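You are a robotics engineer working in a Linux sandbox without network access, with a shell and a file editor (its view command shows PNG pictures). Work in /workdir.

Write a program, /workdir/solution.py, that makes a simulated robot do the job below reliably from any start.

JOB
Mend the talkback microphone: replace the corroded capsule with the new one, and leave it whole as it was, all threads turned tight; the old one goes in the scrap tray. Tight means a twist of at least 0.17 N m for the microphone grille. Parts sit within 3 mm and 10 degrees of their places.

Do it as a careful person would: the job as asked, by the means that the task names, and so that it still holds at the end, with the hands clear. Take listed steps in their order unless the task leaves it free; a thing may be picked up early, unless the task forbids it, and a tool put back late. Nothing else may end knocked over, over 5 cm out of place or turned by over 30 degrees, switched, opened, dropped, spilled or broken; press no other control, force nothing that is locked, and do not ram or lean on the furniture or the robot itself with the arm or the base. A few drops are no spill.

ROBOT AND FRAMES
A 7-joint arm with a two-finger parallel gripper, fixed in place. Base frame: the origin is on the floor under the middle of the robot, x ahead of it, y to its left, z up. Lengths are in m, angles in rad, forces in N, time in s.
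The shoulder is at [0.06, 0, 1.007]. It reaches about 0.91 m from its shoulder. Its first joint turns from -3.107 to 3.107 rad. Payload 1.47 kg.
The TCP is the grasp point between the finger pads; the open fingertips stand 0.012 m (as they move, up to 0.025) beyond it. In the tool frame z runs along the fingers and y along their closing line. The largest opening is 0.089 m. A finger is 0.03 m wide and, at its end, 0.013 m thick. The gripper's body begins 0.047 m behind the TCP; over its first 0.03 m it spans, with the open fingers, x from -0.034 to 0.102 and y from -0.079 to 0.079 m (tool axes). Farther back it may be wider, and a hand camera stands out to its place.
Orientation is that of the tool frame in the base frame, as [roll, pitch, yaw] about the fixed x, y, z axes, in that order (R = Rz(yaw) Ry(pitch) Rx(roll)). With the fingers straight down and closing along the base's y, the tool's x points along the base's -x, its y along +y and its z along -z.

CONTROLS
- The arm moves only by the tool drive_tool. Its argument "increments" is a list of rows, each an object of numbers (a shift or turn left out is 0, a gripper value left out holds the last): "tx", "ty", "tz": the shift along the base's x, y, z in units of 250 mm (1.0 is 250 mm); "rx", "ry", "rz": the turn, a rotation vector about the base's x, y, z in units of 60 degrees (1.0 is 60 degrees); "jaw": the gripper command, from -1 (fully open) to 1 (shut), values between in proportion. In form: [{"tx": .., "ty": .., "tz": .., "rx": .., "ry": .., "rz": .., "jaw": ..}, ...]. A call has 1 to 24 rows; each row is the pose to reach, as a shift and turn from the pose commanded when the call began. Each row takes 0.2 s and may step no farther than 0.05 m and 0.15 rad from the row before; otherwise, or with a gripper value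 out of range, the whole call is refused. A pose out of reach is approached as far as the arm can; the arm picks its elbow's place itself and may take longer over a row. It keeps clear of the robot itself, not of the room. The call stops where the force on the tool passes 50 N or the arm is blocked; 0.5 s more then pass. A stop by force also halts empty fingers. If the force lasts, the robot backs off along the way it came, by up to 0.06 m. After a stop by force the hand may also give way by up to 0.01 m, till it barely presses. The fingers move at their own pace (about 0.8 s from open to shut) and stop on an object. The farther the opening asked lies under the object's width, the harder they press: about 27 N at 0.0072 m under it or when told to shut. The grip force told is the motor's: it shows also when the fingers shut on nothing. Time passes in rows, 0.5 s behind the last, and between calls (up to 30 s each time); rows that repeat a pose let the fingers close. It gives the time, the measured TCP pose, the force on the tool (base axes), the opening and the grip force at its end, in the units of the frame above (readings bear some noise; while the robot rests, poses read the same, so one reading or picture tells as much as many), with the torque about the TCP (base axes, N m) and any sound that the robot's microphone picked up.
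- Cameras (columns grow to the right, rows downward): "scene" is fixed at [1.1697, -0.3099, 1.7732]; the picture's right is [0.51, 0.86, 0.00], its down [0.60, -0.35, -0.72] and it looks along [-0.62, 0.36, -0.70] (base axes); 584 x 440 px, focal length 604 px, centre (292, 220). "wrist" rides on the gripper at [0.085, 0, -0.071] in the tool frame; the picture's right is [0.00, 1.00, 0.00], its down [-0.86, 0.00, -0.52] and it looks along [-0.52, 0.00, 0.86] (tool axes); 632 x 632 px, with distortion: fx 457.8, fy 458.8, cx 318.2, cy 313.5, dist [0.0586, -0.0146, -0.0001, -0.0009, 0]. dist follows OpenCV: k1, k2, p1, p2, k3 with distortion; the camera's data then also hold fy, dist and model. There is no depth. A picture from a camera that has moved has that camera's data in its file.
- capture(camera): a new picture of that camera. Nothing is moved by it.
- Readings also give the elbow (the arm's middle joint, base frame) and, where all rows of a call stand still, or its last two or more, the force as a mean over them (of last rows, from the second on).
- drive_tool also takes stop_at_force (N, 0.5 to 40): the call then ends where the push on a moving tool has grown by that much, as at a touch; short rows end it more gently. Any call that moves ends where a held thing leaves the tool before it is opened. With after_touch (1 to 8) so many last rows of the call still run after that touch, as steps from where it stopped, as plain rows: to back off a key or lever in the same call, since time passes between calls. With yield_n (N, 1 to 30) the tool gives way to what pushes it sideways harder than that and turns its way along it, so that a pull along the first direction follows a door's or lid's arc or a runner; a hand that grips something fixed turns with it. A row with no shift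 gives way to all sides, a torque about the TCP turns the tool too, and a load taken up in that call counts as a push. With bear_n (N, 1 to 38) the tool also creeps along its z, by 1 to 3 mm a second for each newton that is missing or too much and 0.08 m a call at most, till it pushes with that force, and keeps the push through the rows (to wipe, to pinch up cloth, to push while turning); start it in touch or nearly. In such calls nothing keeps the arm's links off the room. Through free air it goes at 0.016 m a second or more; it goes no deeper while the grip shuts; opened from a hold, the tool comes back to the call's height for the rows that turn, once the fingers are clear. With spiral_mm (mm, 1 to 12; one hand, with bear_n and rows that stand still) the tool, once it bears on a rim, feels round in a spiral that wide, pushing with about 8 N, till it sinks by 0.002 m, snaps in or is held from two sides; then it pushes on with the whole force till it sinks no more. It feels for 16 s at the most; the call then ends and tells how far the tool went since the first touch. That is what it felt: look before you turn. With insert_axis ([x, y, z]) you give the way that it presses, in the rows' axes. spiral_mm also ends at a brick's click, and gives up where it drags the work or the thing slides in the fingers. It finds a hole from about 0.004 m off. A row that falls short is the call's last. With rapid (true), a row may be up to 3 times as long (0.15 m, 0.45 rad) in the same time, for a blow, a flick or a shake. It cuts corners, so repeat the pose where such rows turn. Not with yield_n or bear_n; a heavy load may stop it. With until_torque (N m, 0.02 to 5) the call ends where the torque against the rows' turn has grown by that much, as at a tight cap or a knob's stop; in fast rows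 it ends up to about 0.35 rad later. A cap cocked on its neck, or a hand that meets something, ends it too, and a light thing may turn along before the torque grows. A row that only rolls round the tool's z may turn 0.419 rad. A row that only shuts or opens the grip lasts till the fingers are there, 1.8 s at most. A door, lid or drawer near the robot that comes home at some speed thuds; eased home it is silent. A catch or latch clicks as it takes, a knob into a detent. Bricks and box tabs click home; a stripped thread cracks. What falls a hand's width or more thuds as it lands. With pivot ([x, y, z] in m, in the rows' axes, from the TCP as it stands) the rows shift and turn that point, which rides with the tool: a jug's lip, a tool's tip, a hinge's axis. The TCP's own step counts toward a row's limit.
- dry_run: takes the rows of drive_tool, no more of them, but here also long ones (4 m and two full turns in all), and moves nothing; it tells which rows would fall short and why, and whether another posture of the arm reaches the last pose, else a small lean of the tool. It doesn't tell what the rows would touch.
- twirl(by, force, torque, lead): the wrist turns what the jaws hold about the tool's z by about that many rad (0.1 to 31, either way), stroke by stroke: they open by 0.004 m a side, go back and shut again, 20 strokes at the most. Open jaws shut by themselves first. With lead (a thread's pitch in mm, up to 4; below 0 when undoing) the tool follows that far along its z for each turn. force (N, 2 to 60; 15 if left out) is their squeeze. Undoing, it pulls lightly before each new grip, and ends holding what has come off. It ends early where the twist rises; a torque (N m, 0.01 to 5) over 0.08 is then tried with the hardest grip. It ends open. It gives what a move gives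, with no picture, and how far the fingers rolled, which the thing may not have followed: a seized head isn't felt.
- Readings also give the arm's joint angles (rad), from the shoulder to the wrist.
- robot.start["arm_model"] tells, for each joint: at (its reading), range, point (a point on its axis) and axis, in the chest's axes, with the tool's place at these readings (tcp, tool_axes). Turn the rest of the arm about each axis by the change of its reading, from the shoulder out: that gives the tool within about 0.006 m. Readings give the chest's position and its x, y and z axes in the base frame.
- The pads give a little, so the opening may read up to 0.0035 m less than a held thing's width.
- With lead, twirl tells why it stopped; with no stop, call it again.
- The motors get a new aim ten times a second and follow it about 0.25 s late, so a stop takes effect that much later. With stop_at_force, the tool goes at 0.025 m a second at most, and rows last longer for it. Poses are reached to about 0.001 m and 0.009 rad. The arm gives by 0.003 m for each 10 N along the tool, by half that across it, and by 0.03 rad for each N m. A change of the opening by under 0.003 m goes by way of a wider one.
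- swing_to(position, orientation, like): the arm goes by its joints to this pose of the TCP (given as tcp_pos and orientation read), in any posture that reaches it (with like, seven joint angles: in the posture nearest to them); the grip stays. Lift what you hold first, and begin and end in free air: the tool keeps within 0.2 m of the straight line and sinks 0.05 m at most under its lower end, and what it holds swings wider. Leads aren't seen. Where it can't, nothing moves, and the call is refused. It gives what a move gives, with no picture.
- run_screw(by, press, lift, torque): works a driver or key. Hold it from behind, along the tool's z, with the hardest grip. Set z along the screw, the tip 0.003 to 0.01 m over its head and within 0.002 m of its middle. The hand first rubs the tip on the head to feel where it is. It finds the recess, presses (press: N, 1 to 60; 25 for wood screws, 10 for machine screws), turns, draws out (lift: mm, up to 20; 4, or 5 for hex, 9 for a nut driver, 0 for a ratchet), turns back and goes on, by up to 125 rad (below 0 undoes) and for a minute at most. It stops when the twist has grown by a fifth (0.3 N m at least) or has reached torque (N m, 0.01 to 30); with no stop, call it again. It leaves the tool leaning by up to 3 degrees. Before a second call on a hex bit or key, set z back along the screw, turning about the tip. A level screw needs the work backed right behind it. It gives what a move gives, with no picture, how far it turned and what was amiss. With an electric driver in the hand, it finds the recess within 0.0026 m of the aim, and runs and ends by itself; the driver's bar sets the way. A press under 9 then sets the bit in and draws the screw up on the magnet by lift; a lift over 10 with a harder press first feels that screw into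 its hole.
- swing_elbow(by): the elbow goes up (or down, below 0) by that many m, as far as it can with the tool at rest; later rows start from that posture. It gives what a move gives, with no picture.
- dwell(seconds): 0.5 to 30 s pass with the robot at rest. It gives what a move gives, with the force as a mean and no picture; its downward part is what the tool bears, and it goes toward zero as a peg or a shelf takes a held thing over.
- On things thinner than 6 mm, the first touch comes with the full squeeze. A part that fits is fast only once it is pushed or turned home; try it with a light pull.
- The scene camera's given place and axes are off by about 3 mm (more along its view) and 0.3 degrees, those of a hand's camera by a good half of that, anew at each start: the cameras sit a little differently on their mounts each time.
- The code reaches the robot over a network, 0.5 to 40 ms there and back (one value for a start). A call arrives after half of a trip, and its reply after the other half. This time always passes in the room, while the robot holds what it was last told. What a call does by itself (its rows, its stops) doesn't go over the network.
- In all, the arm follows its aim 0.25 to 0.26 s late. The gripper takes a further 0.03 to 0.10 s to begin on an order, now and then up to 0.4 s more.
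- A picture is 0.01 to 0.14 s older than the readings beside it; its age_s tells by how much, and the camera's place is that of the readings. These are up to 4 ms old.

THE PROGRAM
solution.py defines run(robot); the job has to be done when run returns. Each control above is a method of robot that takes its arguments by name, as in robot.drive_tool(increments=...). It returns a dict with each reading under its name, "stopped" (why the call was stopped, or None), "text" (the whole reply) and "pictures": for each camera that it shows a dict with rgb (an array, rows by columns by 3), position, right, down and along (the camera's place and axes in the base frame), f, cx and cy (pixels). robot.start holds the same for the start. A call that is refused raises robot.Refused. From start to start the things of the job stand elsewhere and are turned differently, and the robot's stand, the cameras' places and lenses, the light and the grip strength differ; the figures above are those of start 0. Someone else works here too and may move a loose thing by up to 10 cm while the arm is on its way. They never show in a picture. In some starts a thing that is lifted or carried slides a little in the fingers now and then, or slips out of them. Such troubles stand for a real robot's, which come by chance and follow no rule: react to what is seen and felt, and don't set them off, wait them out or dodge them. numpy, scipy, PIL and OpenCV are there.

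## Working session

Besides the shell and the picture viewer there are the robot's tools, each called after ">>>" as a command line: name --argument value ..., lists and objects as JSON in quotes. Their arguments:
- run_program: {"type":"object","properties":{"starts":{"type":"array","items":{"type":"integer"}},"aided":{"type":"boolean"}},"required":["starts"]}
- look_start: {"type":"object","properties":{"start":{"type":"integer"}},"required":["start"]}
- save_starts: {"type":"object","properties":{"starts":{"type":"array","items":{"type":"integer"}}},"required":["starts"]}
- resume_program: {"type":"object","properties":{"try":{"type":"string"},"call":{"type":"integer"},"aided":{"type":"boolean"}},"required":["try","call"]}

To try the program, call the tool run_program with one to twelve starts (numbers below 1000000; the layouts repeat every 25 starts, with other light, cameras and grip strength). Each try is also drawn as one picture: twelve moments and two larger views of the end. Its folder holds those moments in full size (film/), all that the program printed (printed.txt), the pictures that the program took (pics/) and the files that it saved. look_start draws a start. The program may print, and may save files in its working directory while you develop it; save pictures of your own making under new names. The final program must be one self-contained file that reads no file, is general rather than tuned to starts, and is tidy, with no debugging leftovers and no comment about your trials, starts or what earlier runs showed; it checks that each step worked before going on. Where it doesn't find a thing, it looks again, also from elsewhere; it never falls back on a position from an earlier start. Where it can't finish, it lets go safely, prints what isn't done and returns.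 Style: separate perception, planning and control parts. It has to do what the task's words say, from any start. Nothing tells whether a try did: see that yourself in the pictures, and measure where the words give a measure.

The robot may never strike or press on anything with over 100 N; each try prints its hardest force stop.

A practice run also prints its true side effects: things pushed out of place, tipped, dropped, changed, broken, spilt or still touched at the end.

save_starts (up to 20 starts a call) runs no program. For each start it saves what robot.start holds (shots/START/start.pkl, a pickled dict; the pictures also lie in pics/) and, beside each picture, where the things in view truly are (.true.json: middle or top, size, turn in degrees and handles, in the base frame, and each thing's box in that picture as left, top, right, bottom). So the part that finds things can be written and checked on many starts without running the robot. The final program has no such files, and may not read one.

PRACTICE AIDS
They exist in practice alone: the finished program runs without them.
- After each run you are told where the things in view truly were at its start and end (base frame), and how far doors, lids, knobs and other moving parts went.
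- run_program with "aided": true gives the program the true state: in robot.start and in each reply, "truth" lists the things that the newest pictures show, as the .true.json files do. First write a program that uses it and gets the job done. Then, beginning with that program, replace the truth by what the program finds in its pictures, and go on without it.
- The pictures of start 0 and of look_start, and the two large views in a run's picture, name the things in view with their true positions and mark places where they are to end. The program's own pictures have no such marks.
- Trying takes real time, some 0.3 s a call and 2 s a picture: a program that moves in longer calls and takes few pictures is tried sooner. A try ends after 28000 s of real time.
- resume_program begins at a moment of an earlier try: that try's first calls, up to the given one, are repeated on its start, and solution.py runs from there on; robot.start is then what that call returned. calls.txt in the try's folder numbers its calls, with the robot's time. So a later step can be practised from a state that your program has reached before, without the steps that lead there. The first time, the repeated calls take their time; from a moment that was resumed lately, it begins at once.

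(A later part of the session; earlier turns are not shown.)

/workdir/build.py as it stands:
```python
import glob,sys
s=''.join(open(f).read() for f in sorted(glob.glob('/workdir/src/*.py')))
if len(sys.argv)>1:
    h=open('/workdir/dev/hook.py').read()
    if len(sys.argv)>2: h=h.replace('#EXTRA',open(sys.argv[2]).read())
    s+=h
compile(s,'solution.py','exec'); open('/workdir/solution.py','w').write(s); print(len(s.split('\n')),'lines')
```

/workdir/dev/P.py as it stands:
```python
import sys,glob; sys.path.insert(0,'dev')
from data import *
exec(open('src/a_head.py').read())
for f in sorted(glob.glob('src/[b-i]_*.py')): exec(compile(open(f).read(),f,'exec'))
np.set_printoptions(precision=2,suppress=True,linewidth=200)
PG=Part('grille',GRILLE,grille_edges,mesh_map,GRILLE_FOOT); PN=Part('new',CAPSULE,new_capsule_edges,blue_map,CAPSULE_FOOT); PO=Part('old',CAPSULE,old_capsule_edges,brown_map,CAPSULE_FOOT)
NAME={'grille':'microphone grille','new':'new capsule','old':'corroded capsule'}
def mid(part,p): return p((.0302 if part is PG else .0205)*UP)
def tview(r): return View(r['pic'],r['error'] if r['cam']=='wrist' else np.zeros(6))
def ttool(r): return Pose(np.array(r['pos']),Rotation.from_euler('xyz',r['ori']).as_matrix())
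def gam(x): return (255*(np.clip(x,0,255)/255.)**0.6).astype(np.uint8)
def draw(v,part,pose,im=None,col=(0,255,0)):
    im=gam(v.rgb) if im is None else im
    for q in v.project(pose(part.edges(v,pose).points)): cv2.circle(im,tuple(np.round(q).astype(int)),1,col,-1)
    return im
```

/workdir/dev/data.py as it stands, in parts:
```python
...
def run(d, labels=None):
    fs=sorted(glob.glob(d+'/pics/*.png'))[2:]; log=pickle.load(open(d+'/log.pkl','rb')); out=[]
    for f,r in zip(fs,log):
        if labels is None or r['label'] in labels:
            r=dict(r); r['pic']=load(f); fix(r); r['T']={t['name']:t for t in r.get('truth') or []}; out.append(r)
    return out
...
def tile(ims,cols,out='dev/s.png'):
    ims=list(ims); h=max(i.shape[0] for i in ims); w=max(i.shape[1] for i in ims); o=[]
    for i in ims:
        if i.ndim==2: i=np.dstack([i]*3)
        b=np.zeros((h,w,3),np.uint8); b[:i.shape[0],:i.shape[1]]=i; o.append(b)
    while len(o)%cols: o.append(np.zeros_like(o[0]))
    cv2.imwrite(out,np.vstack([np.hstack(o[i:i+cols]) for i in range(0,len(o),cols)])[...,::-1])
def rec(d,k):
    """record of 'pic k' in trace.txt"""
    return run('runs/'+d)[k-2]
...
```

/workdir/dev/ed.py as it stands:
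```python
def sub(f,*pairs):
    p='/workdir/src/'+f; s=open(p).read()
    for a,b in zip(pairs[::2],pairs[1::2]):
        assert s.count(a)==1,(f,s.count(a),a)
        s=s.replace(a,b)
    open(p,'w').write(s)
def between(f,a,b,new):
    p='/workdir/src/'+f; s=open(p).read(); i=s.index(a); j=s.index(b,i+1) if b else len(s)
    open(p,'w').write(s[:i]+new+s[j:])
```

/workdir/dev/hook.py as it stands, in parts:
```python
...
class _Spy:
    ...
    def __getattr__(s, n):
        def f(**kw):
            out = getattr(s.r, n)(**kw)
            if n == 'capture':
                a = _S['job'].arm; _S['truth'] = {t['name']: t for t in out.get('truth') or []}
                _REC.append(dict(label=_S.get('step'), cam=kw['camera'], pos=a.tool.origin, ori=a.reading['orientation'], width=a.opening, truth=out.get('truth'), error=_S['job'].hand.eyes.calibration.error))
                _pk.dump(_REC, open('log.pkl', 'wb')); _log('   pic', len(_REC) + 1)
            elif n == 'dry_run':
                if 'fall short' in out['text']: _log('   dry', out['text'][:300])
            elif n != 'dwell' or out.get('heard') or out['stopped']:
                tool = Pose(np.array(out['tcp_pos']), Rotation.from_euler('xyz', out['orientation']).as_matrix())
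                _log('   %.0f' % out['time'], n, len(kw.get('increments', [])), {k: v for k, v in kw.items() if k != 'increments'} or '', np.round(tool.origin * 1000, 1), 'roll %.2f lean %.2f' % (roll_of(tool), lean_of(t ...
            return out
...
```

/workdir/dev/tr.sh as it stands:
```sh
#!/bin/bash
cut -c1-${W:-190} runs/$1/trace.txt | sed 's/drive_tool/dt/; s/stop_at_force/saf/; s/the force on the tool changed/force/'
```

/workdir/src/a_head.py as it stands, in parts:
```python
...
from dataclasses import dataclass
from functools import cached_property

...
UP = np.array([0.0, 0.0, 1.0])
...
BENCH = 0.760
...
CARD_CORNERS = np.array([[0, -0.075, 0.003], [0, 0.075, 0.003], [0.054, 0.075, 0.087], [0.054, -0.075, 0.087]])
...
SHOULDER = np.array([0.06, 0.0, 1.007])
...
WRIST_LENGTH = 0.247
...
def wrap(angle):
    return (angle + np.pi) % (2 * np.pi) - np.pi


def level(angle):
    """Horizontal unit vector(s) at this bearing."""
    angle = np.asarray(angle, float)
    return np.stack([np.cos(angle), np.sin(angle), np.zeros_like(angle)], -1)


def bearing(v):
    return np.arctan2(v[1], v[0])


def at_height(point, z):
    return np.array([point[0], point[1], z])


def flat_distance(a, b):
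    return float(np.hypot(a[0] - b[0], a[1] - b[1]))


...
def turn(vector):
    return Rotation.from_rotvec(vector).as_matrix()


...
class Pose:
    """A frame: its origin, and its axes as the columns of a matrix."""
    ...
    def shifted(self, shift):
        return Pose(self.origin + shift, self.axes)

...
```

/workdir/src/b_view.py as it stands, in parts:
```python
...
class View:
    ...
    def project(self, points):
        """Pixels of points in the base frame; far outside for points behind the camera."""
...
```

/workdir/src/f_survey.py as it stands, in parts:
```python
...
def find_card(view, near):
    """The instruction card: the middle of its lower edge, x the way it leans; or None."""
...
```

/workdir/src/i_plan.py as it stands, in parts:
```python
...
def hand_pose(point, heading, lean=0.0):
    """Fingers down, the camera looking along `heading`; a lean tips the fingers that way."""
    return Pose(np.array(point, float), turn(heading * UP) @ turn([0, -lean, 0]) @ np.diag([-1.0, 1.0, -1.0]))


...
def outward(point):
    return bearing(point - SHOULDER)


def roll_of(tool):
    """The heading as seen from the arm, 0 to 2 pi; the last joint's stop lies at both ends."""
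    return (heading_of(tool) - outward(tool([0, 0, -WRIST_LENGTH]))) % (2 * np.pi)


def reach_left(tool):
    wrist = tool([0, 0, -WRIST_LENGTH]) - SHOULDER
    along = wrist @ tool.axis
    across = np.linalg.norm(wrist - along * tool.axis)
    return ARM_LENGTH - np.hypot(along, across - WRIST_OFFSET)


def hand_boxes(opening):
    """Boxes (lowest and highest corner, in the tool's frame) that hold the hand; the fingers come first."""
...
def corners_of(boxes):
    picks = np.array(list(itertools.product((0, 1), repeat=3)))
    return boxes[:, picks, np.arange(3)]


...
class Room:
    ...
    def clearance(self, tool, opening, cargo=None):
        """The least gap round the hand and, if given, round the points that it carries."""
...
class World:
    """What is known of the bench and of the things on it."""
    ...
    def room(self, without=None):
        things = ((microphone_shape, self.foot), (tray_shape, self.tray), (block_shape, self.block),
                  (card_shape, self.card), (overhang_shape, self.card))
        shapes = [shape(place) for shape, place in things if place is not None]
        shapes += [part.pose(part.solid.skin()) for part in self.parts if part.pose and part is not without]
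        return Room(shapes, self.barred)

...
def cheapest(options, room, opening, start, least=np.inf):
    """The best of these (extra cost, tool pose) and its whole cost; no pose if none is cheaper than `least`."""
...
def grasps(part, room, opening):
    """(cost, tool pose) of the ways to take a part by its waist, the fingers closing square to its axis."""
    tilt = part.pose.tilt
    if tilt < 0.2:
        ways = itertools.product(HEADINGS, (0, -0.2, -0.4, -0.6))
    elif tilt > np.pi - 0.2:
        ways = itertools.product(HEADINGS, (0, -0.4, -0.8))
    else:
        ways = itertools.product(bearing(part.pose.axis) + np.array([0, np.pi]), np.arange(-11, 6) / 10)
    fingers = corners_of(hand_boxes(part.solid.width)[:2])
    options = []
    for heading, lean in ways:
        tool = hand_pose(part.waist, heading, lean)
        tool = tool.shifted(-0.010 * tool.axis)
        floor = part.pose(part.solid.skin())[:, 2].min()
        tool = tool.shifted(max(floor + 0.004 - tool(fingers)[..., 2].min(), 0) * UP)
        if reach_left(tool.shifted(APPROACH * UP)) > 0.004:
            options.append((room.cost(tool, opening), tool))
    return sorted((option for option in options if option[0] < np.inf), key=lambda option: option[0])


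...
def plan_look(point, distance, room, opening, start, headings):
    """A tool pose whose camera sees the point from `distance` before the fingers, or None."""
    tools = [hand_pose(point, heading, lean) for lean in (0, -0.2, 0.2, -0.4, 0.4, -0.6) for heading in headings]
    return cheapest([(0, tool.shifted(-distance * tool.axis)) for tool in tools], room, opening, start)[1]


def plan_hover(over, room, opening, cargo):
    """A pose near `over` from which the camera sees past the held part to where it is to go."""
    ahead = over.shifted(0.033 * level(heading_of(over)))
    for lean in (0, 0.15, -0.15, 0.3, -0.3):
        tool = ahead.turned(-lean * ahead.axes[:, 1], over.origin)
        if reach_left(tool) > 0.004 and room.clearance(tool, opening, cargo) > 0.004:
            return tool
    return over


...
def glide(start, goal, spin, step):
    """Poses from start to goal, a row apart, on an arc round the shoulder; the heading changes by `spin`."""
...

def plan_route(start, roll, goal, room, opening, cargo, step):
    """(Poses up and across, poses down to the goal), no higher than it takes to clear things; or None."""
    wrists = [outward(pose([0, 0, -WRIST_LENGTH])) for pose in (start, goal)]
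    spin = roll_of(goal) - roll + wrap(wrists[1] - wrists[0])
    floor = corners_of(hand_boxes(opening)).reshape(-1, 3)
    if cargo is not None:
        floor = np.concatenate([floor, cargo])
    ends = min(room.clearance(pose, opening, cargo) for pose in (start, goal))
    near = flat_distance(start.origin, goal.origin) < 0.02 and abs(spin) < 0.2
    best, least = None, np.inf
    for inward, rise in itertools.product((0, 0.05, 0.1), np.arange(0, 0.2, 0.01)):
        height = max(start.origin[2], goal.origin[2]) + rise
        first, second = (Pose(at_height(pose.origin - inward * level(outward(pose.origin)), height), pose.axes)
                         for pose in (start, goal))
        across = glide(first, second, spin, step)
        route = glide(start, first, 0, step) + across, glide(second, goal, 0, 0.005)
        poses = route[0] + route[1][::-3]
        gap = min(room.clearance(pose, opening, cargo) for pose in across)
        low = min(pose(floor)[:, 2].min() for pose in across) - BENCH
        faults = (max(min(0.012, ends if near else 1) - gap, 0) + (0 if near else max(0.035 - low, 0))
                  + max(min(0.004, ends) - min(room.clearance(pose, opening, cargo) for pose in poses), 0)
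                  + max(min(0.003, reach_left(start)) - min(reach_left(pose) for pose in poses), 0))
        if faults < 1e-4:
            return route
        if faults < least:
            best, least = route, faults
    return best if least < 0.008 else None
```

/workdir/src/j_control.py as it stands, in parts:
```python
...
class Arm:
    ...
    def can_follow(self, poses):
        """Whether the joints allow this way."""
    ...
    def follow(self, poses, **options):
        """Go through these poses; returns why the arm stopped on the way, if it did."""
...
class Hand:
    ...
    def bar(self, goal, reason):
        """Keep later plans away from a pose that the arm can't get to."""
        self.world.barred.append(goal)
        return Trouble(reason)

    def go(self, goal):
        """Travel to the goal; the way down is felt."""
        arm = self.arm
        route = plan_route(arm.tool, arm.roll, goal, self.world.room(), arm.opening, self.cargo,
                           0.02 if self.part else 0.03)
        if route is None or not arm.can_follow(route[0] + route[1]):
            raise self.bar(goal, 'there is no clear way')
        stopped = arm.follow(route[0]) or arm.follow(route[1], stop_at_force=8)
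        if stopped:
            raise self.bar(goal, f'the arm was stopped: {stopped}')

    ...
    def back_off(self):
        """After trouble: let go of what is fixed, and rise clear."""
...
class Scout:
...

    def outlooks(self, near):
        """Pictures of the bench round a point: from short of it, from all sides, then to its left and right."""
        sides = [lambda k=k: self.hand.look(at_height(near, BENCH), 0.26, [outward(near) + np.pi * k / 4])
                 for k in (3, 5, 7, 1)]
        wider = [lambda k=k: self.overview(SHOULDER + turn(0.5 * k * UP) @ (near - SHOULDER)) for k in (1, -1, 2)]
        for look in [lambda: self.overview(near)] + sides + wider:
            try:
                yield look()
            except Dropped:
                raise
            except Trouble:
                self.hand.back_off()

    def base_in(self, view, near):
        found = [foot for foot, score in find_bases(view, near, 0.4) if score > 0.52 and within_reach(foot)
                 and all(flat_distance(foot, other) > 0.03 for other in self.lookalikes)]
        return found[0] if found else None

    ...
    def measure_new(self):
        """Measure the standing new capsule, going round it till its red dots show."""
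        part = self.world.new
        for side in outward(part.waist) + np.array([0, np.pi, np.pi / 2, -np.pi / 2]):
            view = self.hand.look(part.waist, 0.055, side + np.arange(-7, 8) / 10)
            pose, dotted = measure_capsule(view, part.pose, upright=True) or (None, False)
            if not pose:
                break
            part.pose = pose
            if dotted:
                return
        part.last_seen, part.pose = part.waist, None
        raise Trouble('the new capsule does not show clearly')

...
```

View /workdir/dev/s.png

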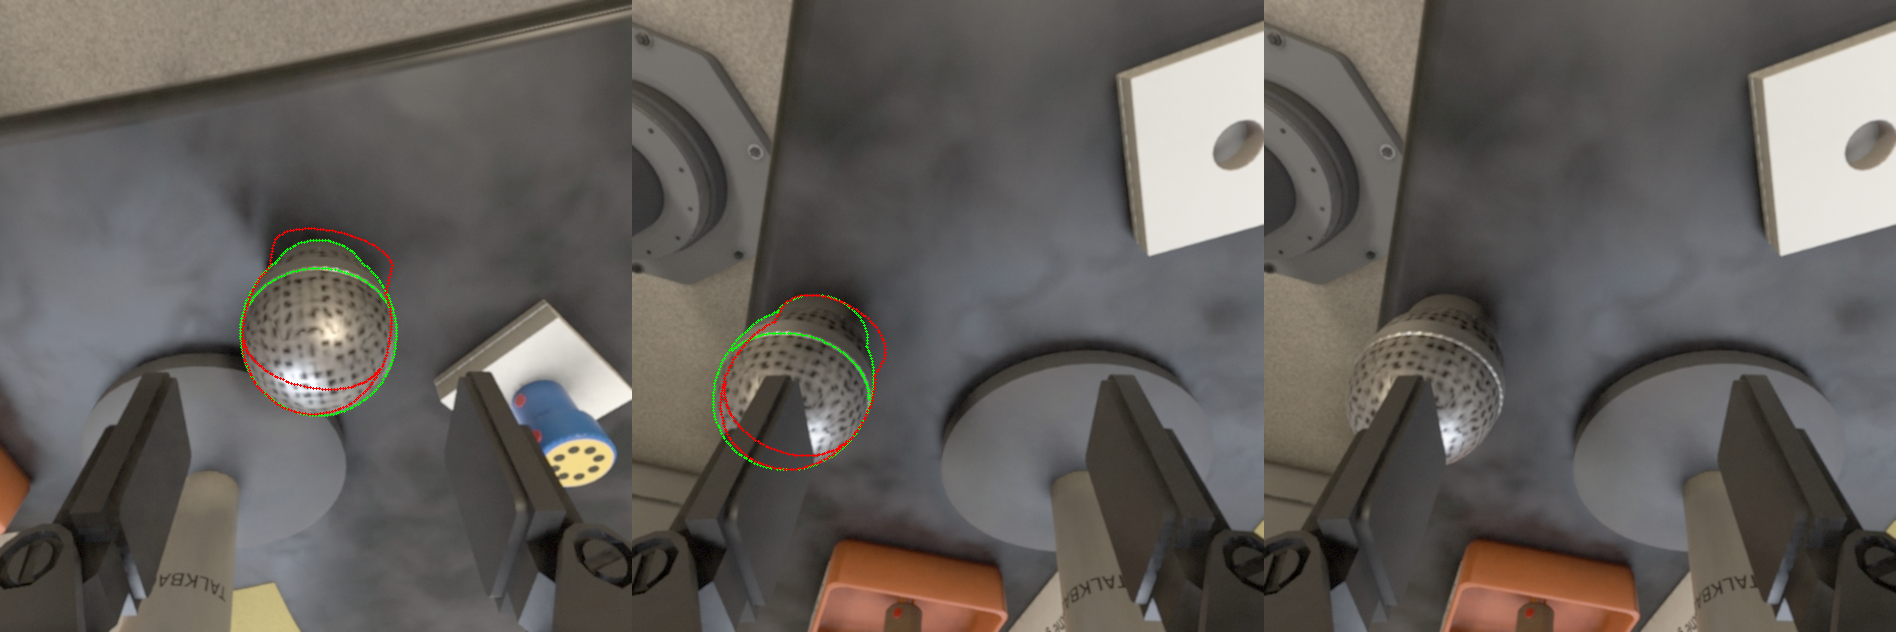

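```bash
cd /workdir; python3 - <<'E'
exec(open('dev/ed.py').read())
between('i_plan.py','def plan_route',None,'''def plan_routes(start, roll, goal, room, opening, cargo, step):
    """Ways to the goal, the best first: (poses up and across, poses down).  `roll` is the start's.

    Each goes no higher than it takes to clear things; the later ones draw the arm in for the crossing.
    """
    wrists = [outward(pose([0, 0, -WRIST_LENGTH])) for pose in (start, goal)]
    spin = roll_of(goal) - roll + wrap(wrists[1] - wrists[0])
    hull = corners_of(hand_boxes(opening)).reshape(-1, 3)
    if cargo is not None:
        hull = np.concatenate([hull, cargo])
    ends = min(room.clearance(pose, opening, cargo) for pose in (start, goal))
    near = flat_distance(start.origin, goal.origin) < 0.02 and abs(spin) < 0.2
    makeshifts = []
    for inward in (0, 0.04, 0.08, 0.14):
        for rise in np.arange(0, 0.2, 0.01):
            height = max(start.origin[2], goal.origin[2]) + rise
            first, second = (Pose(at_height(pose.origin - inward * level(outward(pose.origin)), height), pose.axes)
                             for pose in (start, goal))
            up, across, down = glide(start, first, 0, step), glide(first, second, spin, step), glide(second, goal, 0, 0.005)
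            gap = min(room.clearance(pose, opening, cargo) for pose in across)
            low = min(pose(hull)[:, 2].min() for pose in across) - BENCH
            squeeze = min(room.clearance(pose, opening, cargo) for pose in glide(start, first, 0, 0.01) + down[::2])
            shortfalls = [min(0.012, ends if near else 1) - gap, 0 if near else 0.035 - low, min(0.004, ends) - squeeze,
                          min(0.003, reach_left(start)) - min(map(reach_left, up + across + down[::3]))]
            fault = np.maximum(shortfalls, 0).sum()
            if fault < 1e-4:
                yield up + across, down
                break
            makeshifts.append((fault, (up + across, down)))
    yield from (route for fault, route in sorted(makeshifts, key=lambda item: item[0])[:2] if fault < 0.008)
''')
between('i_plan.py','    tools = [hand_pose(point, heading, lean) for lean','def plan_hover','''    options = []
    for short, lean, heading in itertools.product((0, 0.04), (0, -0.2, 0.2, -0.4, 0.4, -0.6), headings):
        tool = hand_pose(point - short * level(heading), heading, lean)
        options.append((10 * short, tool.shifted(-distance * tool.axis)))
    return cheapest(options, room, opening, start)[1]


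''')
between('j_control.py','        route = plan_route(','        stopped = arm.follow(route[0])','''        routes = plan_routes(arm.tool, arm.roll, goal, self.world.room(), arm.opening, self.cargo,
                             0.02 if self.part else 0.03)
        route = next((route for route in routes if arm.can_follow(route[0] + route[1])), None)
        if not route:
            raise self.bar(goal, 'there is no clear way')
''')
between('j_control.py','    def outlooks','    def base_in','''    def pictures(self, looks):
        """The pictures of those looks that the arm can take."""
        for look in looks:
            try:
                yield look()
            except Dropped:
                raise
            except Trouble:
                self.hand.back_off()

    def outlooks(self, near):
        """Pictures of the bench round a point: from short of it, from all sides, then to its left and right."""
        sides = [partial(self.hand.look, at_height(near, BENCH), 0.26, [outward(near) + np.pi * k / 4])
                 for k in (3, 5, 7, 1)]
        wider = [partial(self.overview, SHOULDER + turn(0.5 * k * UP) @ (near - SHOULDER)) for k in (1, -1, 2)]
        return self.pictures([partial(self.overview, near)] + sides + wider)

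''')
sub('j_control.py','''        for side in outward(part.waist) + np.array([0, np.pi, np.pi / 2, -np.pi / 2]):
            view = self.hand.look(part.waist, 0.055, side + np.arange(-7, 8) / 10)
''','''        sides = outward(part.waist) + np.array([0, np.pi, np.pi / 2, -np.pi / 2])[:, None] + np.arange(-7, 8) / 10
        for view in self.pictures([partial(self.hand.look, part.waist, 0.055, side) for side in sides]):
''')
sub('a_head.py','import cached_property','import cached_property, partial')
p='dev/hook.py'; s=open(p).read()
s=s.replace("'w', out['gripper_width'],","'w', out['gripper_width'], np.array(out['joint angles'][:6]) if len(kw.get('increments', [])) > 3 else '',")
open(p,'w').write(s)
E
python3 build.py dev
```

```text
2012 lines
```

>>> run_program --starts '[4,18,22,14,19,10]' --aided true

```text
start 4: the program ran to its end; ended at 389 s after 250 calls; force stops 0; side effects: none; picture: runs/018_start4/film.png
truly, at the start (base frame, m): talkback microphone middle [0.703, 0.213, 0.812], turned -63.0 degrees; new capsule middle [0.725, 0.385, 0.786], turned -53.0 degrees; microphone grille middle [0.703, 0.213, 0.884], turned -63.0 degrees; talk scrap top [0.689, 0.035, 0.764], turned -105.0 degrees; scrap tray middle [0.689, 0.035, 0.773], turned -105.0 degrees
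truly, at the end (base frame, m): talkback microphone middle [0.704, 0.213, 0.812], turned -63.0 degrees; microphone grille middle [0.704, 0.213, 0.884], turned 27.0 degrees; corroded capsule middle [0.692, 0.038, 0.784], turned -83.0 degrees; talk scrap top [0.689, 0.035, 0.764], turned -105.0 degrees; white capsule block middle [0.725, 0.385, 0.767], turned -73.0 degrees; scrap tray middle [0.689, 0.035, 0.773], turned -105.0 degrees; duster middle [0.962, 0.092, 0.76]
truly, parts that move: charger switch turns from -12 (shut) to 12 (open) degrees: -12 at the start, -12 to -12 on the way, -12 at the end; spring contact slides from 0 (shut) to 3 (open) mm: -0 at the start, -0 to -0 on the way, -0 at the end; tester key slides from 0 (shut) to 2 (open) mm: -0 at the start, -0 to -0 on the way, -0 at the end
surve take_ scrap plug_ put_o screw T 0.24 sim 389 cpu 28 pics 20

start 18: the program ran to its end; ended at 201 s after 107 calls; force stops 0; side effects: none; picture: runs/018_start18/film.png
truly, at the start (base frame, m): talkback microphone middle [0.641, -0.324, 0.812], turned -132.0 degrees; new capsule middle [0.822, -0.289, 0.786], turned -80.0 degrees; microphone grille middle [0.641, -0.324, 0.884], turned -132.0 degrees; talk scrap top [0.522, -0.437, 0.764], turned -130.0 degrees; scrap tray middle [0.522, -0.437, 0.773], turned -130.0 degrees
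truly, at the end (base frame, m): talkback microphone middle [0.642, -0.324, 0.812], turned -132.0 degrees; new capsule middle [0.822, -0.289, 0.786], turned -80.0 degrees; microphone grille middle [0.537, -0.33, 0.79], turned 78.0 degrees; corroded capsule middle [0.526, -0.434, 0.784], turned -102.0 degrees; talk scrap top [0.522, -0.437, 0.764], turned -130.0 degrees; scrap tray middle [0.522, -0.437, 0.773], turned -130.0 degrees; duster middle [0.745, -0.615, 0.76]; white capsule block middle [0.822, -0.289, 0.767], turned -100.0 degrees; tester key middle [0.886, -0.511, 0.782], slid to -0.0 (shut 0.0, open 0.002); battery tester middle [0.912, -0.502, 0.775], turned -45.0 degrees
truly, parts that move: tester key slides from 0 (shut) to 2 (open) mm: -0 at the start, -0 to -0 on the way, -0 at the end; charger switch turns from -12 (shut) to 12 (open) degrees: -12 at the start, -12 to -12 on the way, -12 at the end; spring contact slides from 0 (shut) to 3 (open) mm: -0 at the start, -0 to -0 on the way, -0 at the end
Trouble: there is no place to look from
Trouble: there is no place to look from
Trouble: there is no place to look from
Trouble: there is no place to look from
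Trouble: there is no place to look from
Trouble: there is no place to look from
Not done: the new capsule is not fitted.
Not done: the grille is not screwed on tight.
surve take_ scrap plug_ plug_ plug_ plug_ plug_ plug_ T 0.01 sim 201 cpu 23 pics 9

start 22: the program ran to its end; ended at 73 s after 92 calls; force stops 0; side effects: none; picture: runs/018_start22/film.png
truly, at the start (base frame, m): talkback microphone middle [0.69, 0.262, 0.812], turned -83.0 degrees; new capsule middle [0.618, 0.415, 0.786], turned -47.0 degrees; microphone grille middle [0.69, 0.262, 0.884], turned -83.0 degrees; talk scrap top [0.625, 0.095, 0.764], turned -68.0 degrees; scrap tray middle [0.625, 0.095, 0.773], turned -68.0 degrees
truly, at the end (base frame, m): talkback microphone middle [0.69, 0.262, 0.812], turned -83.0 degrees; new capsule middle [0.618, 0.415, 0.786], turned -47.0 degrees; microphone grille middle [0.69, 0.262, 0.884], turned -83.0 degrees; talk scrap top [0.625, 0.095, 0.764], turned -68.0 degrees; scrap tray middle [0.625, 0.095, 0.773], turned -68.0 degrees; white capsule block middle [0.618, 0.415, 0.767], turned -67.0 degrees; spring contact middle [0.925, 0.37, 0.787], slid to -0.0 (shut 0.0, open 0.003); duster middle [0.912, 0.142, 0.76]; battery tester middle [0.95, 0.34, 0.775], turned 0.0 degrees; charger switch middle [0.928, 0.528, 0.789], turned to -12.0 degrees (shut -12.0, open 12.0)
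truly, parts that move: tester key slides from 0 (shut) to 2 (open) mm: -0 at the start, -0 to -0 on the way, -0 at the end; charger switch turns from -12 (shut) to 12 (open) degrees: -12 at the start, -12 to -12 on the way, -12 at the end; spring contact slides from 0 (shut) to 3 (open) mm: -0 at the start, -0 to -0 on the way, -0 at the end
Trouble: there is no clear way
Trouble: there is no clear way
Trouble: there is no clear way
Trouble: there is no clear way
Trouble: there is no clear way
Trouble: there is no clear way
Not done: the corroded capsule is not in the scrap tray.
Not done: the new capsule is not fitted.
Not done: the grille is not screwed on tight.
surve take_ take_ take_ take_ take_ take_ T 0.00 sim 74 cpu 9 pics 10

start 14: the program ran to its end; ended at 666 s after 421 calls; force stops 0; side effects: none; picture: runs/018_start14/film.png
truly, at the start (base frame, m): talkback microphone middle [0.659, 0.255, 0.812], turned -82.0 degrees; new capsule middle [0.59, 0.418, 0.786], turned -103.0 degrees; microphone grille middle [0.659, 0.255, 0.884], turned -82.0 degrees; talk scrap top [0.596, 0.068, 0.764], turned -91.0 degrees
truly, at the end (base frame, m): talkback microphone middle [0.659, 0.255, 0.812], turned -82.0 degrees; new capsule middle [0.59, 0.418, 0.786], turned -103.0 degrees; microphone grille middle [0.571, 0.313, 0.79], turned 32.0 degrees; corroded capsule middle [0.599, 0.07, 0.784], turned -147.0 degrees; talk scrap top [0.596, 0.068, 0.764], turned -91.0 degrees; white capsule block middle [0.59, 0.418, 0.767], turned -123.0 degrees; charger switch middle [0.928, 0.528, 0.789], turned to -12.0 degrees (shut -12.0, open 12.0); tester key middle [0.938, 0.315, 0.782], slid to -0.0 (shut 0.0, open 0.002); scrap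 tray middle [0.596, 0.068, 0.773], turned -91.0 degrees; battery tester middle [0.95, 0.34, 0.775], turned 0.0 degrees
truly, parts that move: tester key slides from 0 (shut) to 2 (open) mm: -0 at the start, -0 to -0 on the way, -0 at the end; charger switch turns from -12 (shut) to 12 (open) degrees: -12 at the start, -12 to -12 on the way, -12 at the end; spring contact slides from 0 (shut) to 3 (open) mm: -0 at the start, -0 to -0 on the way, -0 at the end
Trouble: the new capsule does not show clearly
Trouble: the new capsule does not show clearly
Trouble: the new capsule does not show clearly
Trouble: the new capsule does not show clearly
Trouble: the new capsule does not show clearly
Trouble: the new capsule does not show clearly
Not done: the new capsule is not fitted.
Not done: the grille is not screwed on tight.
surve take_ scrap plug_ searc plug_ searc plug_ searc plug_ searc plug_ searc plug_ searc T 0.01 sim 666 cpu 96 pics 63

start 19: the program ran to its end; ended at 464 s after 330 calls; force stops 0; side effects: none; picture: runs/018_start19/film.png
truly, at the start (base frame, m): talkback microphone middle [0.243, 0.48, 0.812], turned -57.0 degrees; new capsule middle [0.159, 0.613, 0.786], turned 3.0 degrees; microphone grille middle [0.243, 0.48, 0.884], turned -57.0 degrees; talk scrap top [0.319, 0.301, 0.764], turned -53.0 degrees; white capsule block middle [0.159, 0.613, 0.767], turned -17.0 degrees; scrap tray middle [0.319, 0.301, 0.773], turned -53.0 degrees
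truly, at the end (base frame, m): talkback microphone middle [0.243, 0.48, 0.812], turned -58.0 degrees; microphone grille middle [0.243, 0.48, 0.884], turned 8.0 degrees; corroded capsule middle [0.322, 0.304, 0.784], turned -87.0 degrees; talk scrap top [0.319, 0.301, 0.764], turned -53.0 degrees; white capsule block middle [0.159, 0.613, 0.767], turned -17.0 degrees; scrap tray middle [0.319, 0.301, 0.773], turned -53.0 degrees; duster middle [0.509, 0.568, 0.76]
truly, parts that move: tester key slides from 0 (shut) to 2 (open) mm: -0 at the start, -0 to -0 on the way, -0 at the end; charger switch turns from -12 (shut) to 12 (open) degrees: -12 at the start, -12 to -12 on the way, -12 at the end; spring contact slides from 0 (shut) to 3 (open) mm: -0 at the start, -0 to -0 on the way, -0 at the end
Trouble: the grille is not where it was
surve take_ scrap plug_ put_o searc put_o screw T 0.27 sim 464 cpu 32 pics 26

start 10: the program ran to its end; ended at 365 s after 247 calls; force stops 0; side effects: none; picture: runs/018_start10/film.png
truly, at the start (base frame, m): talkback microphone middle [0.234, 0.518, 0.812], turned -26.0 degrees; new capsule middle [0.136, 0.677, 0.786], turned -24.0 degrees; microphone grille middle [0.234, 0.518, 0.884], turned -26.0 degrees; talk scrap top [0.352, 0.392, 0.764], turned -36.0 degrees
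truly, at the end (base frame, m): talkback microphone middle [0.234, 0.518, 0.812], turned -27.0 degrees; microphone grille middle [0.234, 0.518, 0.884], turned 30.0 degrees; corroded capsule middle [0.352, 0.395, 0.784], turned -46.0 degrees; talk scrap top [0.352, 0.392, 0.764], turned -36.0 degrees; scrap tray middle [0.352, 0.392, 0.773], turned -36.0 degrees; white capsule block middle [0.136, 0.677, 0.767], turned -44.0 degrees; spring contact middle [0.357, 0.809, 0.787], slid to -0.0 (shut 0.0, open 0.003); duster middle [0.509, 0.639, 0.76]; battery tester middle [0.396, 0.806, 0.775], turned 45.0 degrees
truly, parts that move: spring contact slides from 0 (shut) to 3 (open) mm: -0 at the start, -0 to -0 on the way, -0 at the end; tester key slides from 0 (shut) to 2 (open) mm: -0 at the start, -0 to -0 on the way, -0 at the end; charger switch turns from -12 (shut) to 12 (open) degrees: -12 at the start, -12 to -12 on the way, -12 at the end
surve take_ scrap plug_ put_o screw T 0.29 sim 365 cpu 21 pics 20
```

```bash
cd /workdir; echo 18; W=230 dev/tr.sh 018_start18 | grep -B12 -m1 " ! " ; echo 22;  W=230 dev/tr.sh 018_start22 | sed -n 4,32p; echo 14; dev/tr.sh 018_start14 | grep -A14 -m1 "> measure_new"; echo 19; dev/tr.sh 018_start19 | grep "< confirm\|< search"; python3 - <<'E'
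exec(open('dev/P.py').read())
rs=run('runs/018_start14')
tile([gam(rs[k-2]['pic']['rgb']) for k in (13,14,15)],3)
E
```

```text
18
   176 dt 8  [ 522.4 -439.8  951.1] roll 4.99 lean -0.60 F [-0.4, 0.2, -1.0] Tz 0.0 w 0.0262 [-1.2  0.8  0.5  1.1  0.3  1.4]  
   181 dt 22 {'saf': 8} [ 522.8 -436.9  842.9] roll 4.98 lean -0.61 F [0.2, 0.8, -0.2] Tz -0.01 w 0.0262 [-1.2  0.9  0.5  1.3  0.3  1.2]  
   182 dt 3 {'saf': 8} [ 523.3 -437.4  829.2] roll 4.98 lean -0.61 F [0.2, 0.2, 0.8] Tz 0.0 w 0.0262   
   183 dt 1  [ 522.  -438.1  818.9] roll 4.99 lean -0.60 F [-0.7, -0.4, -0.5] Tz -0.02 w 0.0262   
   186 dt 13 {'saf': 3} [ 522.4 -438.7  806.1] roll 4.99 lean -0.60 F [0.0, 0.4, 0.4] Tz 0.02 w 0.0262 [-1.2  0.9  0.5  1.3  0.3  1.1]  stopped in row 9: force by as much as was asked; th
   187 dt 1  [ 522.4 -438.7  806.1] roll 4.99 lean -0.60 F [0.5, 0.5, -0.7] Tz 0.04 w 0.0452   
   189 dt 10 {'saf': 9} [ 522.6 -438.7  856.6] roll 4.99 lean -0.60 F [0.2, 0.9, -0.3] Tz 0.02 w 0.0452 [-1.2  0.9  0.5  1.3  0.3  1.2]  
 > confirm corroded capsule
   pic 10
 < confirm at [ 526. -435.  765.] tilt 0.4 err [ 0.3 -0.7  1.6] tilt* 0 dyaw -138
== plug_in new capsule
 > measure_socket
 !  measure_socket there is no place to look from
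22
   4 dt 11  [ 542.5  196.2 1100.4] roll 5.78 lean -0.01 F [0.1, -0.2, -0.1] Tz -0.01 w 0.089 [ 2.5 -0.5 -1.7  1.4 -0.5  1.6]  
   5 dt 1 {'saf': 8} [ 540.7  196.4 1099.2] roll 5.78 lean 0.00 F [0.3, -0.5, 0.0] Tz 0.0 w 0.089   
   pic 3
 > calibrate
   14 dt 17  [ 650.3  237.8 1099.4] roll 4.14 lean -0.20 F [-0.8, -0.6, 0.6] Tz -0.02 w 0.089 [ 3.  -0.7 -2.2  0.9 -0.4  1.6]  
   19 dt 22 {'saf': 8} [677.  249.  995.3] roll 4.13 lean -0.20 F [0.1, 0.4, -0.8] Tz 0.01 w 0.089 [ 3.  -0.8 -2.3  1.1 -0.4  1.3]  
   22 dt 10 {'saf': 8} [689.  253.6 948.1] roll 4.13 lean -0.20 F [0.4, -0.4, -0.6] Tz 0.0 w 0.089 [ 3.  -0.8 -2.3  1.2 -0.5  1.2]  
   pic 4
 > sight_microphone
 < sight_microphone [689.7 261.8] err [-0.3 -0.2] cal [0. 0. 0. 0. 0. 0.]
   dry would fall short: row 9, 10, 11 (row 9: joint 1 at its end (1 is at the shoulder); short by 0.002 m and 0.209 rad; another posture of the arm reaches the last pose)
   28 dt 22  [651.1 239.5 949.1] roll 1.77 lean 0.09 F [-0.7, -0.4, 0.7] Tz -0.03 w 0.089 [ 3.  -0.8 -2.2  1.2 -0.5  1.4]  
   30 dt 7  [650.1 240.2 948.8] roll 0.98 lean 0.20 F [-1.0, -0.2, -0.4] Tz -0.06 w 0.089 [ 2.8 -0.7 -2.2  1.4 -0.4  1.1]  
   33 dt 9 {'saf': 8} [688.5 255.2 948.8] roll 0.99 lean 0.20 F [0.4, -0.4, 0.6] Tz -0.01 w 0.089 [ 3.  -0.8 -2.3  1.2 -0.5  1.2]  
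   pic 5
 > sight_microphone
 < sight_microphone [690.7 263. ] err [0.7 1. ] cal [0. 0. 0. 0. 0. 0.]
 < calibrate [690.2 262.2] err [0.2 0.2] cal [ 0.3 -0.6 -1.2 -0.5  0.2  0. ]
== take_off grille
   37 dt 2  [689.3 256.1 949.2] roll 1.08 lean 0.20 F [-0.6, 0.5, -0.4] Tz -0.01 w 0.089   
   37 dt 1 {'saf': 8} [688.9 254.7 949.9] roll 1.08 lean 0.20 F [1.2, -0.4, -0.2] Tz -0.03 w 0.089   
   pic 6
 > sight_microphone
 < sight_microphone [690.2 262.5] err [0.2 0.5] cal [ 0.3 -0.6 -1.2 -0.5  0.2  0. ]
   41 dt 1  [688.9 254.7 949.6] roll 1.08 lean 0.20 F [1.1, -0.8, -0.2] Tz -0.01 w 0.0649   
   dry would fall short: row 7, 8 (row 7: joint 1 at its end (1 is at the shoulder); short by 0.003 m and 0.035 rad; another posture of the arm reaches the last pose)
   dry would fall short: row 16 (row 16: joint 1 at its end (1 is at the shoulder); short by 0.004 m and 0.0 rad; another posture of the arm reaches the last pose)
   dry would fall short: row 13 (row 13: joint 1 at its end (1 is at the shoulder); short by 0.005 m and 0.0 rad; another posture of the arm reaches the last pose)
   dry would fall short: row 20 (row 20: joint 1 at its end (1 is at the shoulder); short by 0.005 m and 0.0 rad; another posture of the arm reaches the last pose)
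14
 > measure_new
   172 dt 10  [592.6 420.7 949.5] roll 0.70 lean -0.00 F [0.8, 0.3, -0.8] Tz 0.01 w 0.0452 [ 0.8  0.9 -0.3  0.9  0.2  1.4]  
   176 dt 20 {'saf': 8} [594.1 421.4 853.1] roll 0.70 lean 0.00 F [-0.2, -0.1, 0.1] Tz 0.0 w 0.0452 [ 0.8  0.9 -0.2  1.1  0.2  1.2]  
   pic 13
   183 dt 16  [593.2 421.9 854.5] roll 2.44 lean -0.00 F [-0.8, -0.2, -0.3] Tz -0.03 w 0.0452 [ 0.6  0.9  0.1  1.1 -0.   1.2]  
   183 dt 1 {'saf': 8} [593.4 421.6 851.8] roll 2.44 lean 0.01 F [0.4, 0.3, -0.1] Tz 0.01 w 0.0452   
   pic 14
   187 dt 3  [593.  422.  852.8] roll 2.27 lean -0.00 F [-0.6, 0.1, 0.7] Tz 0.02 w 0.0452   
   188 dt 1 {'saf': 8} [593.3 420.7 853.2] roll 2.27 lean -0.00 F [-0.4, 0.0, -0.6] Tz 0.0 w 0.0452   
   pic 15
   194 dt 16  [594.2 421.4 853.4] roll 4.01 lean 0.00 F [-0.5, -0.7, 1.5] Tz 0.01 w 0.0452 [ 0.5  0.9  0.3  1.1 -0.3  1.2]  
   195 dt 1 {'saf': 8} [592.4 422.  852.6] roll 4.02 lean -0.00 F [-0.7, -0.4, -0.6] Tz -0.01 w 0.0452   
   pic 16
 !  measure_new the new capsule does not show clearly
 !  plug_in the new capsule does not show clearly
19
 < confirm at [141. 508. 760.] tilt 0.5 err [-0.7  0.1  0.2] tilt* 0 dyaw 45
 < confirm at [243. 480. 857.] tilt 0.1 err [ 0.1 -0.  -0. ] tilt* 0 dyaw 147
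 < confirm at [321. 305. 764.] tilt 0.1 err [-0.6  1.   0.9] tilt* 0 dyaw 148
 < confirm at [159. 613. 766.] tilt 0.0 err [0.3 0.2 0.5] tilt* 0 dyaw -0
 < confirm at [243. 480. 857.] tilt 0.0 err [ 0.2 -0.  -0.1] tilt* 0 dyaw -0
 < search at [129. 560. 760.] tilt 0.9 err [0.4 0.2 0.1] tilt* 0 dyaw 74
 < confirm at [129. 560. 760.] tilt 0.9 err [0.1 0.2 0.3] tilt* 0 dyaw 73
 < confirm at [243. 480. 857.] tilt 0.5 err [ 0.1 -0.1  0.4] tilt* 0 dyaw 86
 < confirm at [244. 481. 854.] tilt 0.4 err [0.3 0.4 0.6] tilt* 0 dyaw 82
```

View /workdir/dev/s.png

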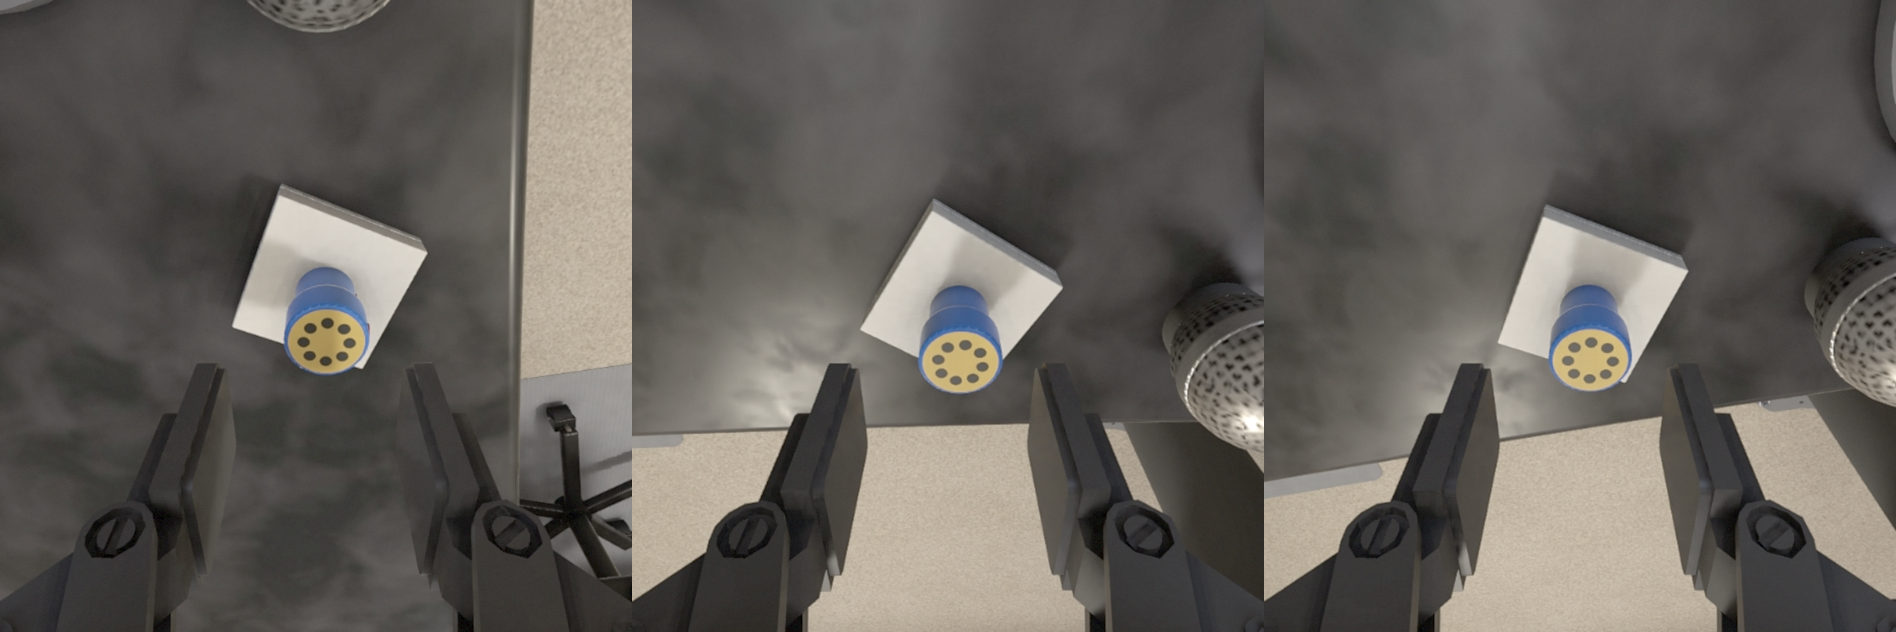

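```bash
cd /workdir; python3 - <<'E'
exec(open('dev/P.py').read())
for d in ('017_start18','018_start18'):
    r=rec(d,3); v=tview(r); m=np.array(r['T']['talkback microphone']['centre']); c=find_card(v,at_height(m,BENCH)); print(c.origin,np.degrees(bearing(c.axes[:,0])))
    im=gam(v.rgb); cv2.polylines(im,[v.project(c(CARD_CORNERS)).astype(int)],True,(0,255,0)); 
    w=World(); w.foot=at_height(m,BENCH); w.card=c; room=w.room()
    for roll in (4.4,4.99,5.6,2.2):
        t=hand_pose(at_height(m,.95),outward(m)+roll); print(roll,reach_left(t),room.clearance(t,.045))
tile([im],1)
E
dev/tr.sh 018_start18 | grep -A16 "== scrap"
```

```text
[ 0.61 -0.51  0.76] 23.211519376189305
4.4 0.029889873169433034 0.0
4.99 0.029889873169433034 0.0
5.6 0.029889873169433034 0.0
2.2 0.029889873169433034 0.0
[ 0.61 -0.51  0.76] 22.814451816824572
4.4 0.029889873169433034 0.0
4.99 0.029889873169433034 0.0
5.6 0.029889873169433034 0.0
2.2 0.029889873169433034 0.0
== scrap corroded capsule
   144 dt 1  [ 536.7 -330.1  850.1] roll 1.31 lean 0.01 F [-0.6, 0.3, 0.3] Tz 0.0 w 0.0494   
   152 dt 22  [ 538.7 -287.3  941.1] roll 3.23 lean -0.43 F [0.1, -0.3, -0.9] Tz -0.05 w 0.0494 [-0.9  0.1  0.3  2.2  0.   0.4]  
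   154 dt 7  [ 568.1 -285.7  941.7] roll 4.21 lean -0.60 F [1.3, 0.2, -1.0] Tz -0.01 w 0.0494 [-1.2  0.2  0.6  2.   0.6  0.7]  
   158 dt 16 {'saf': 8} [ 636.4 -327.3  941. ] roll 4.19 lean -0.60 F [0.0, -0.2, -0.1] Tz 0.02 w 0.0494 [-1.   0.5  0.5  1.7  0.4  0.7]  
 > confirm corroded capsule
   pic 8
 > sight_microphone
 < sight_microphone [ 641.9 -324.6] err [-0.1 -0.6] cal [ 1.1 -1.1 -2.9 -0.5  0.5  0. ]
 < confirm at [ 641. -325.  858.] tilt 0.2 err [-0.6 -0.8  0.7] tilt* 0 dyaw -138
   161 dt 9 {'saf': 6} [ 636.5 -326.6  899.4] roll 4.19 lean -0.60 F [0.1, 0.4, 0.7] Tz 0.0 w 0.0494 [-1.   0.6  0.5  1.7  0.4  0.6]  
   162 dt 1  [ 636.4 -326.5  899.1] roll 4.19 lean -0.60 F [-0.1, -0.4, 0.7] Tz 0.02 w 0.0268  pop 
   164 dt 6 {'saf': 20} [ 636.4 -326.8  912.3] roll 4.19 lean -0.60 F [-0.2, -0.1, -0.3] Tz 0.01 w 0.0268 [-1.   0.5  0.5  1.7  0.4  0.7]  
   wrench [ 0.5  0.1 -0.6] 0.015
   168 dt 8 {'saf': 9} [ 635.3 -326.8  952. ] roll 4.19 lean -0.60 F [0.2, 0.9, -0.2] Tz 0.04 w 0.0268 [-1.   0.5  0.5  1.7  0.4  0.7]  
   171 dt 9  [ 523.  -433.2  951.7] roll 4.24 lean -0.00 F [0.4, -0.2, -0.3] Tz -0.01 w 0.0268 [-0.9  0.6  0.2  1.3 -0.1  1.3]  
   172 dt 1 {'saf': 8} [ 523.4 -434.4  950.7] roll 4.24 lean 0.00 F [0.5, 0.6, -0.2] Tz 0.0 w 0.0268   
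```

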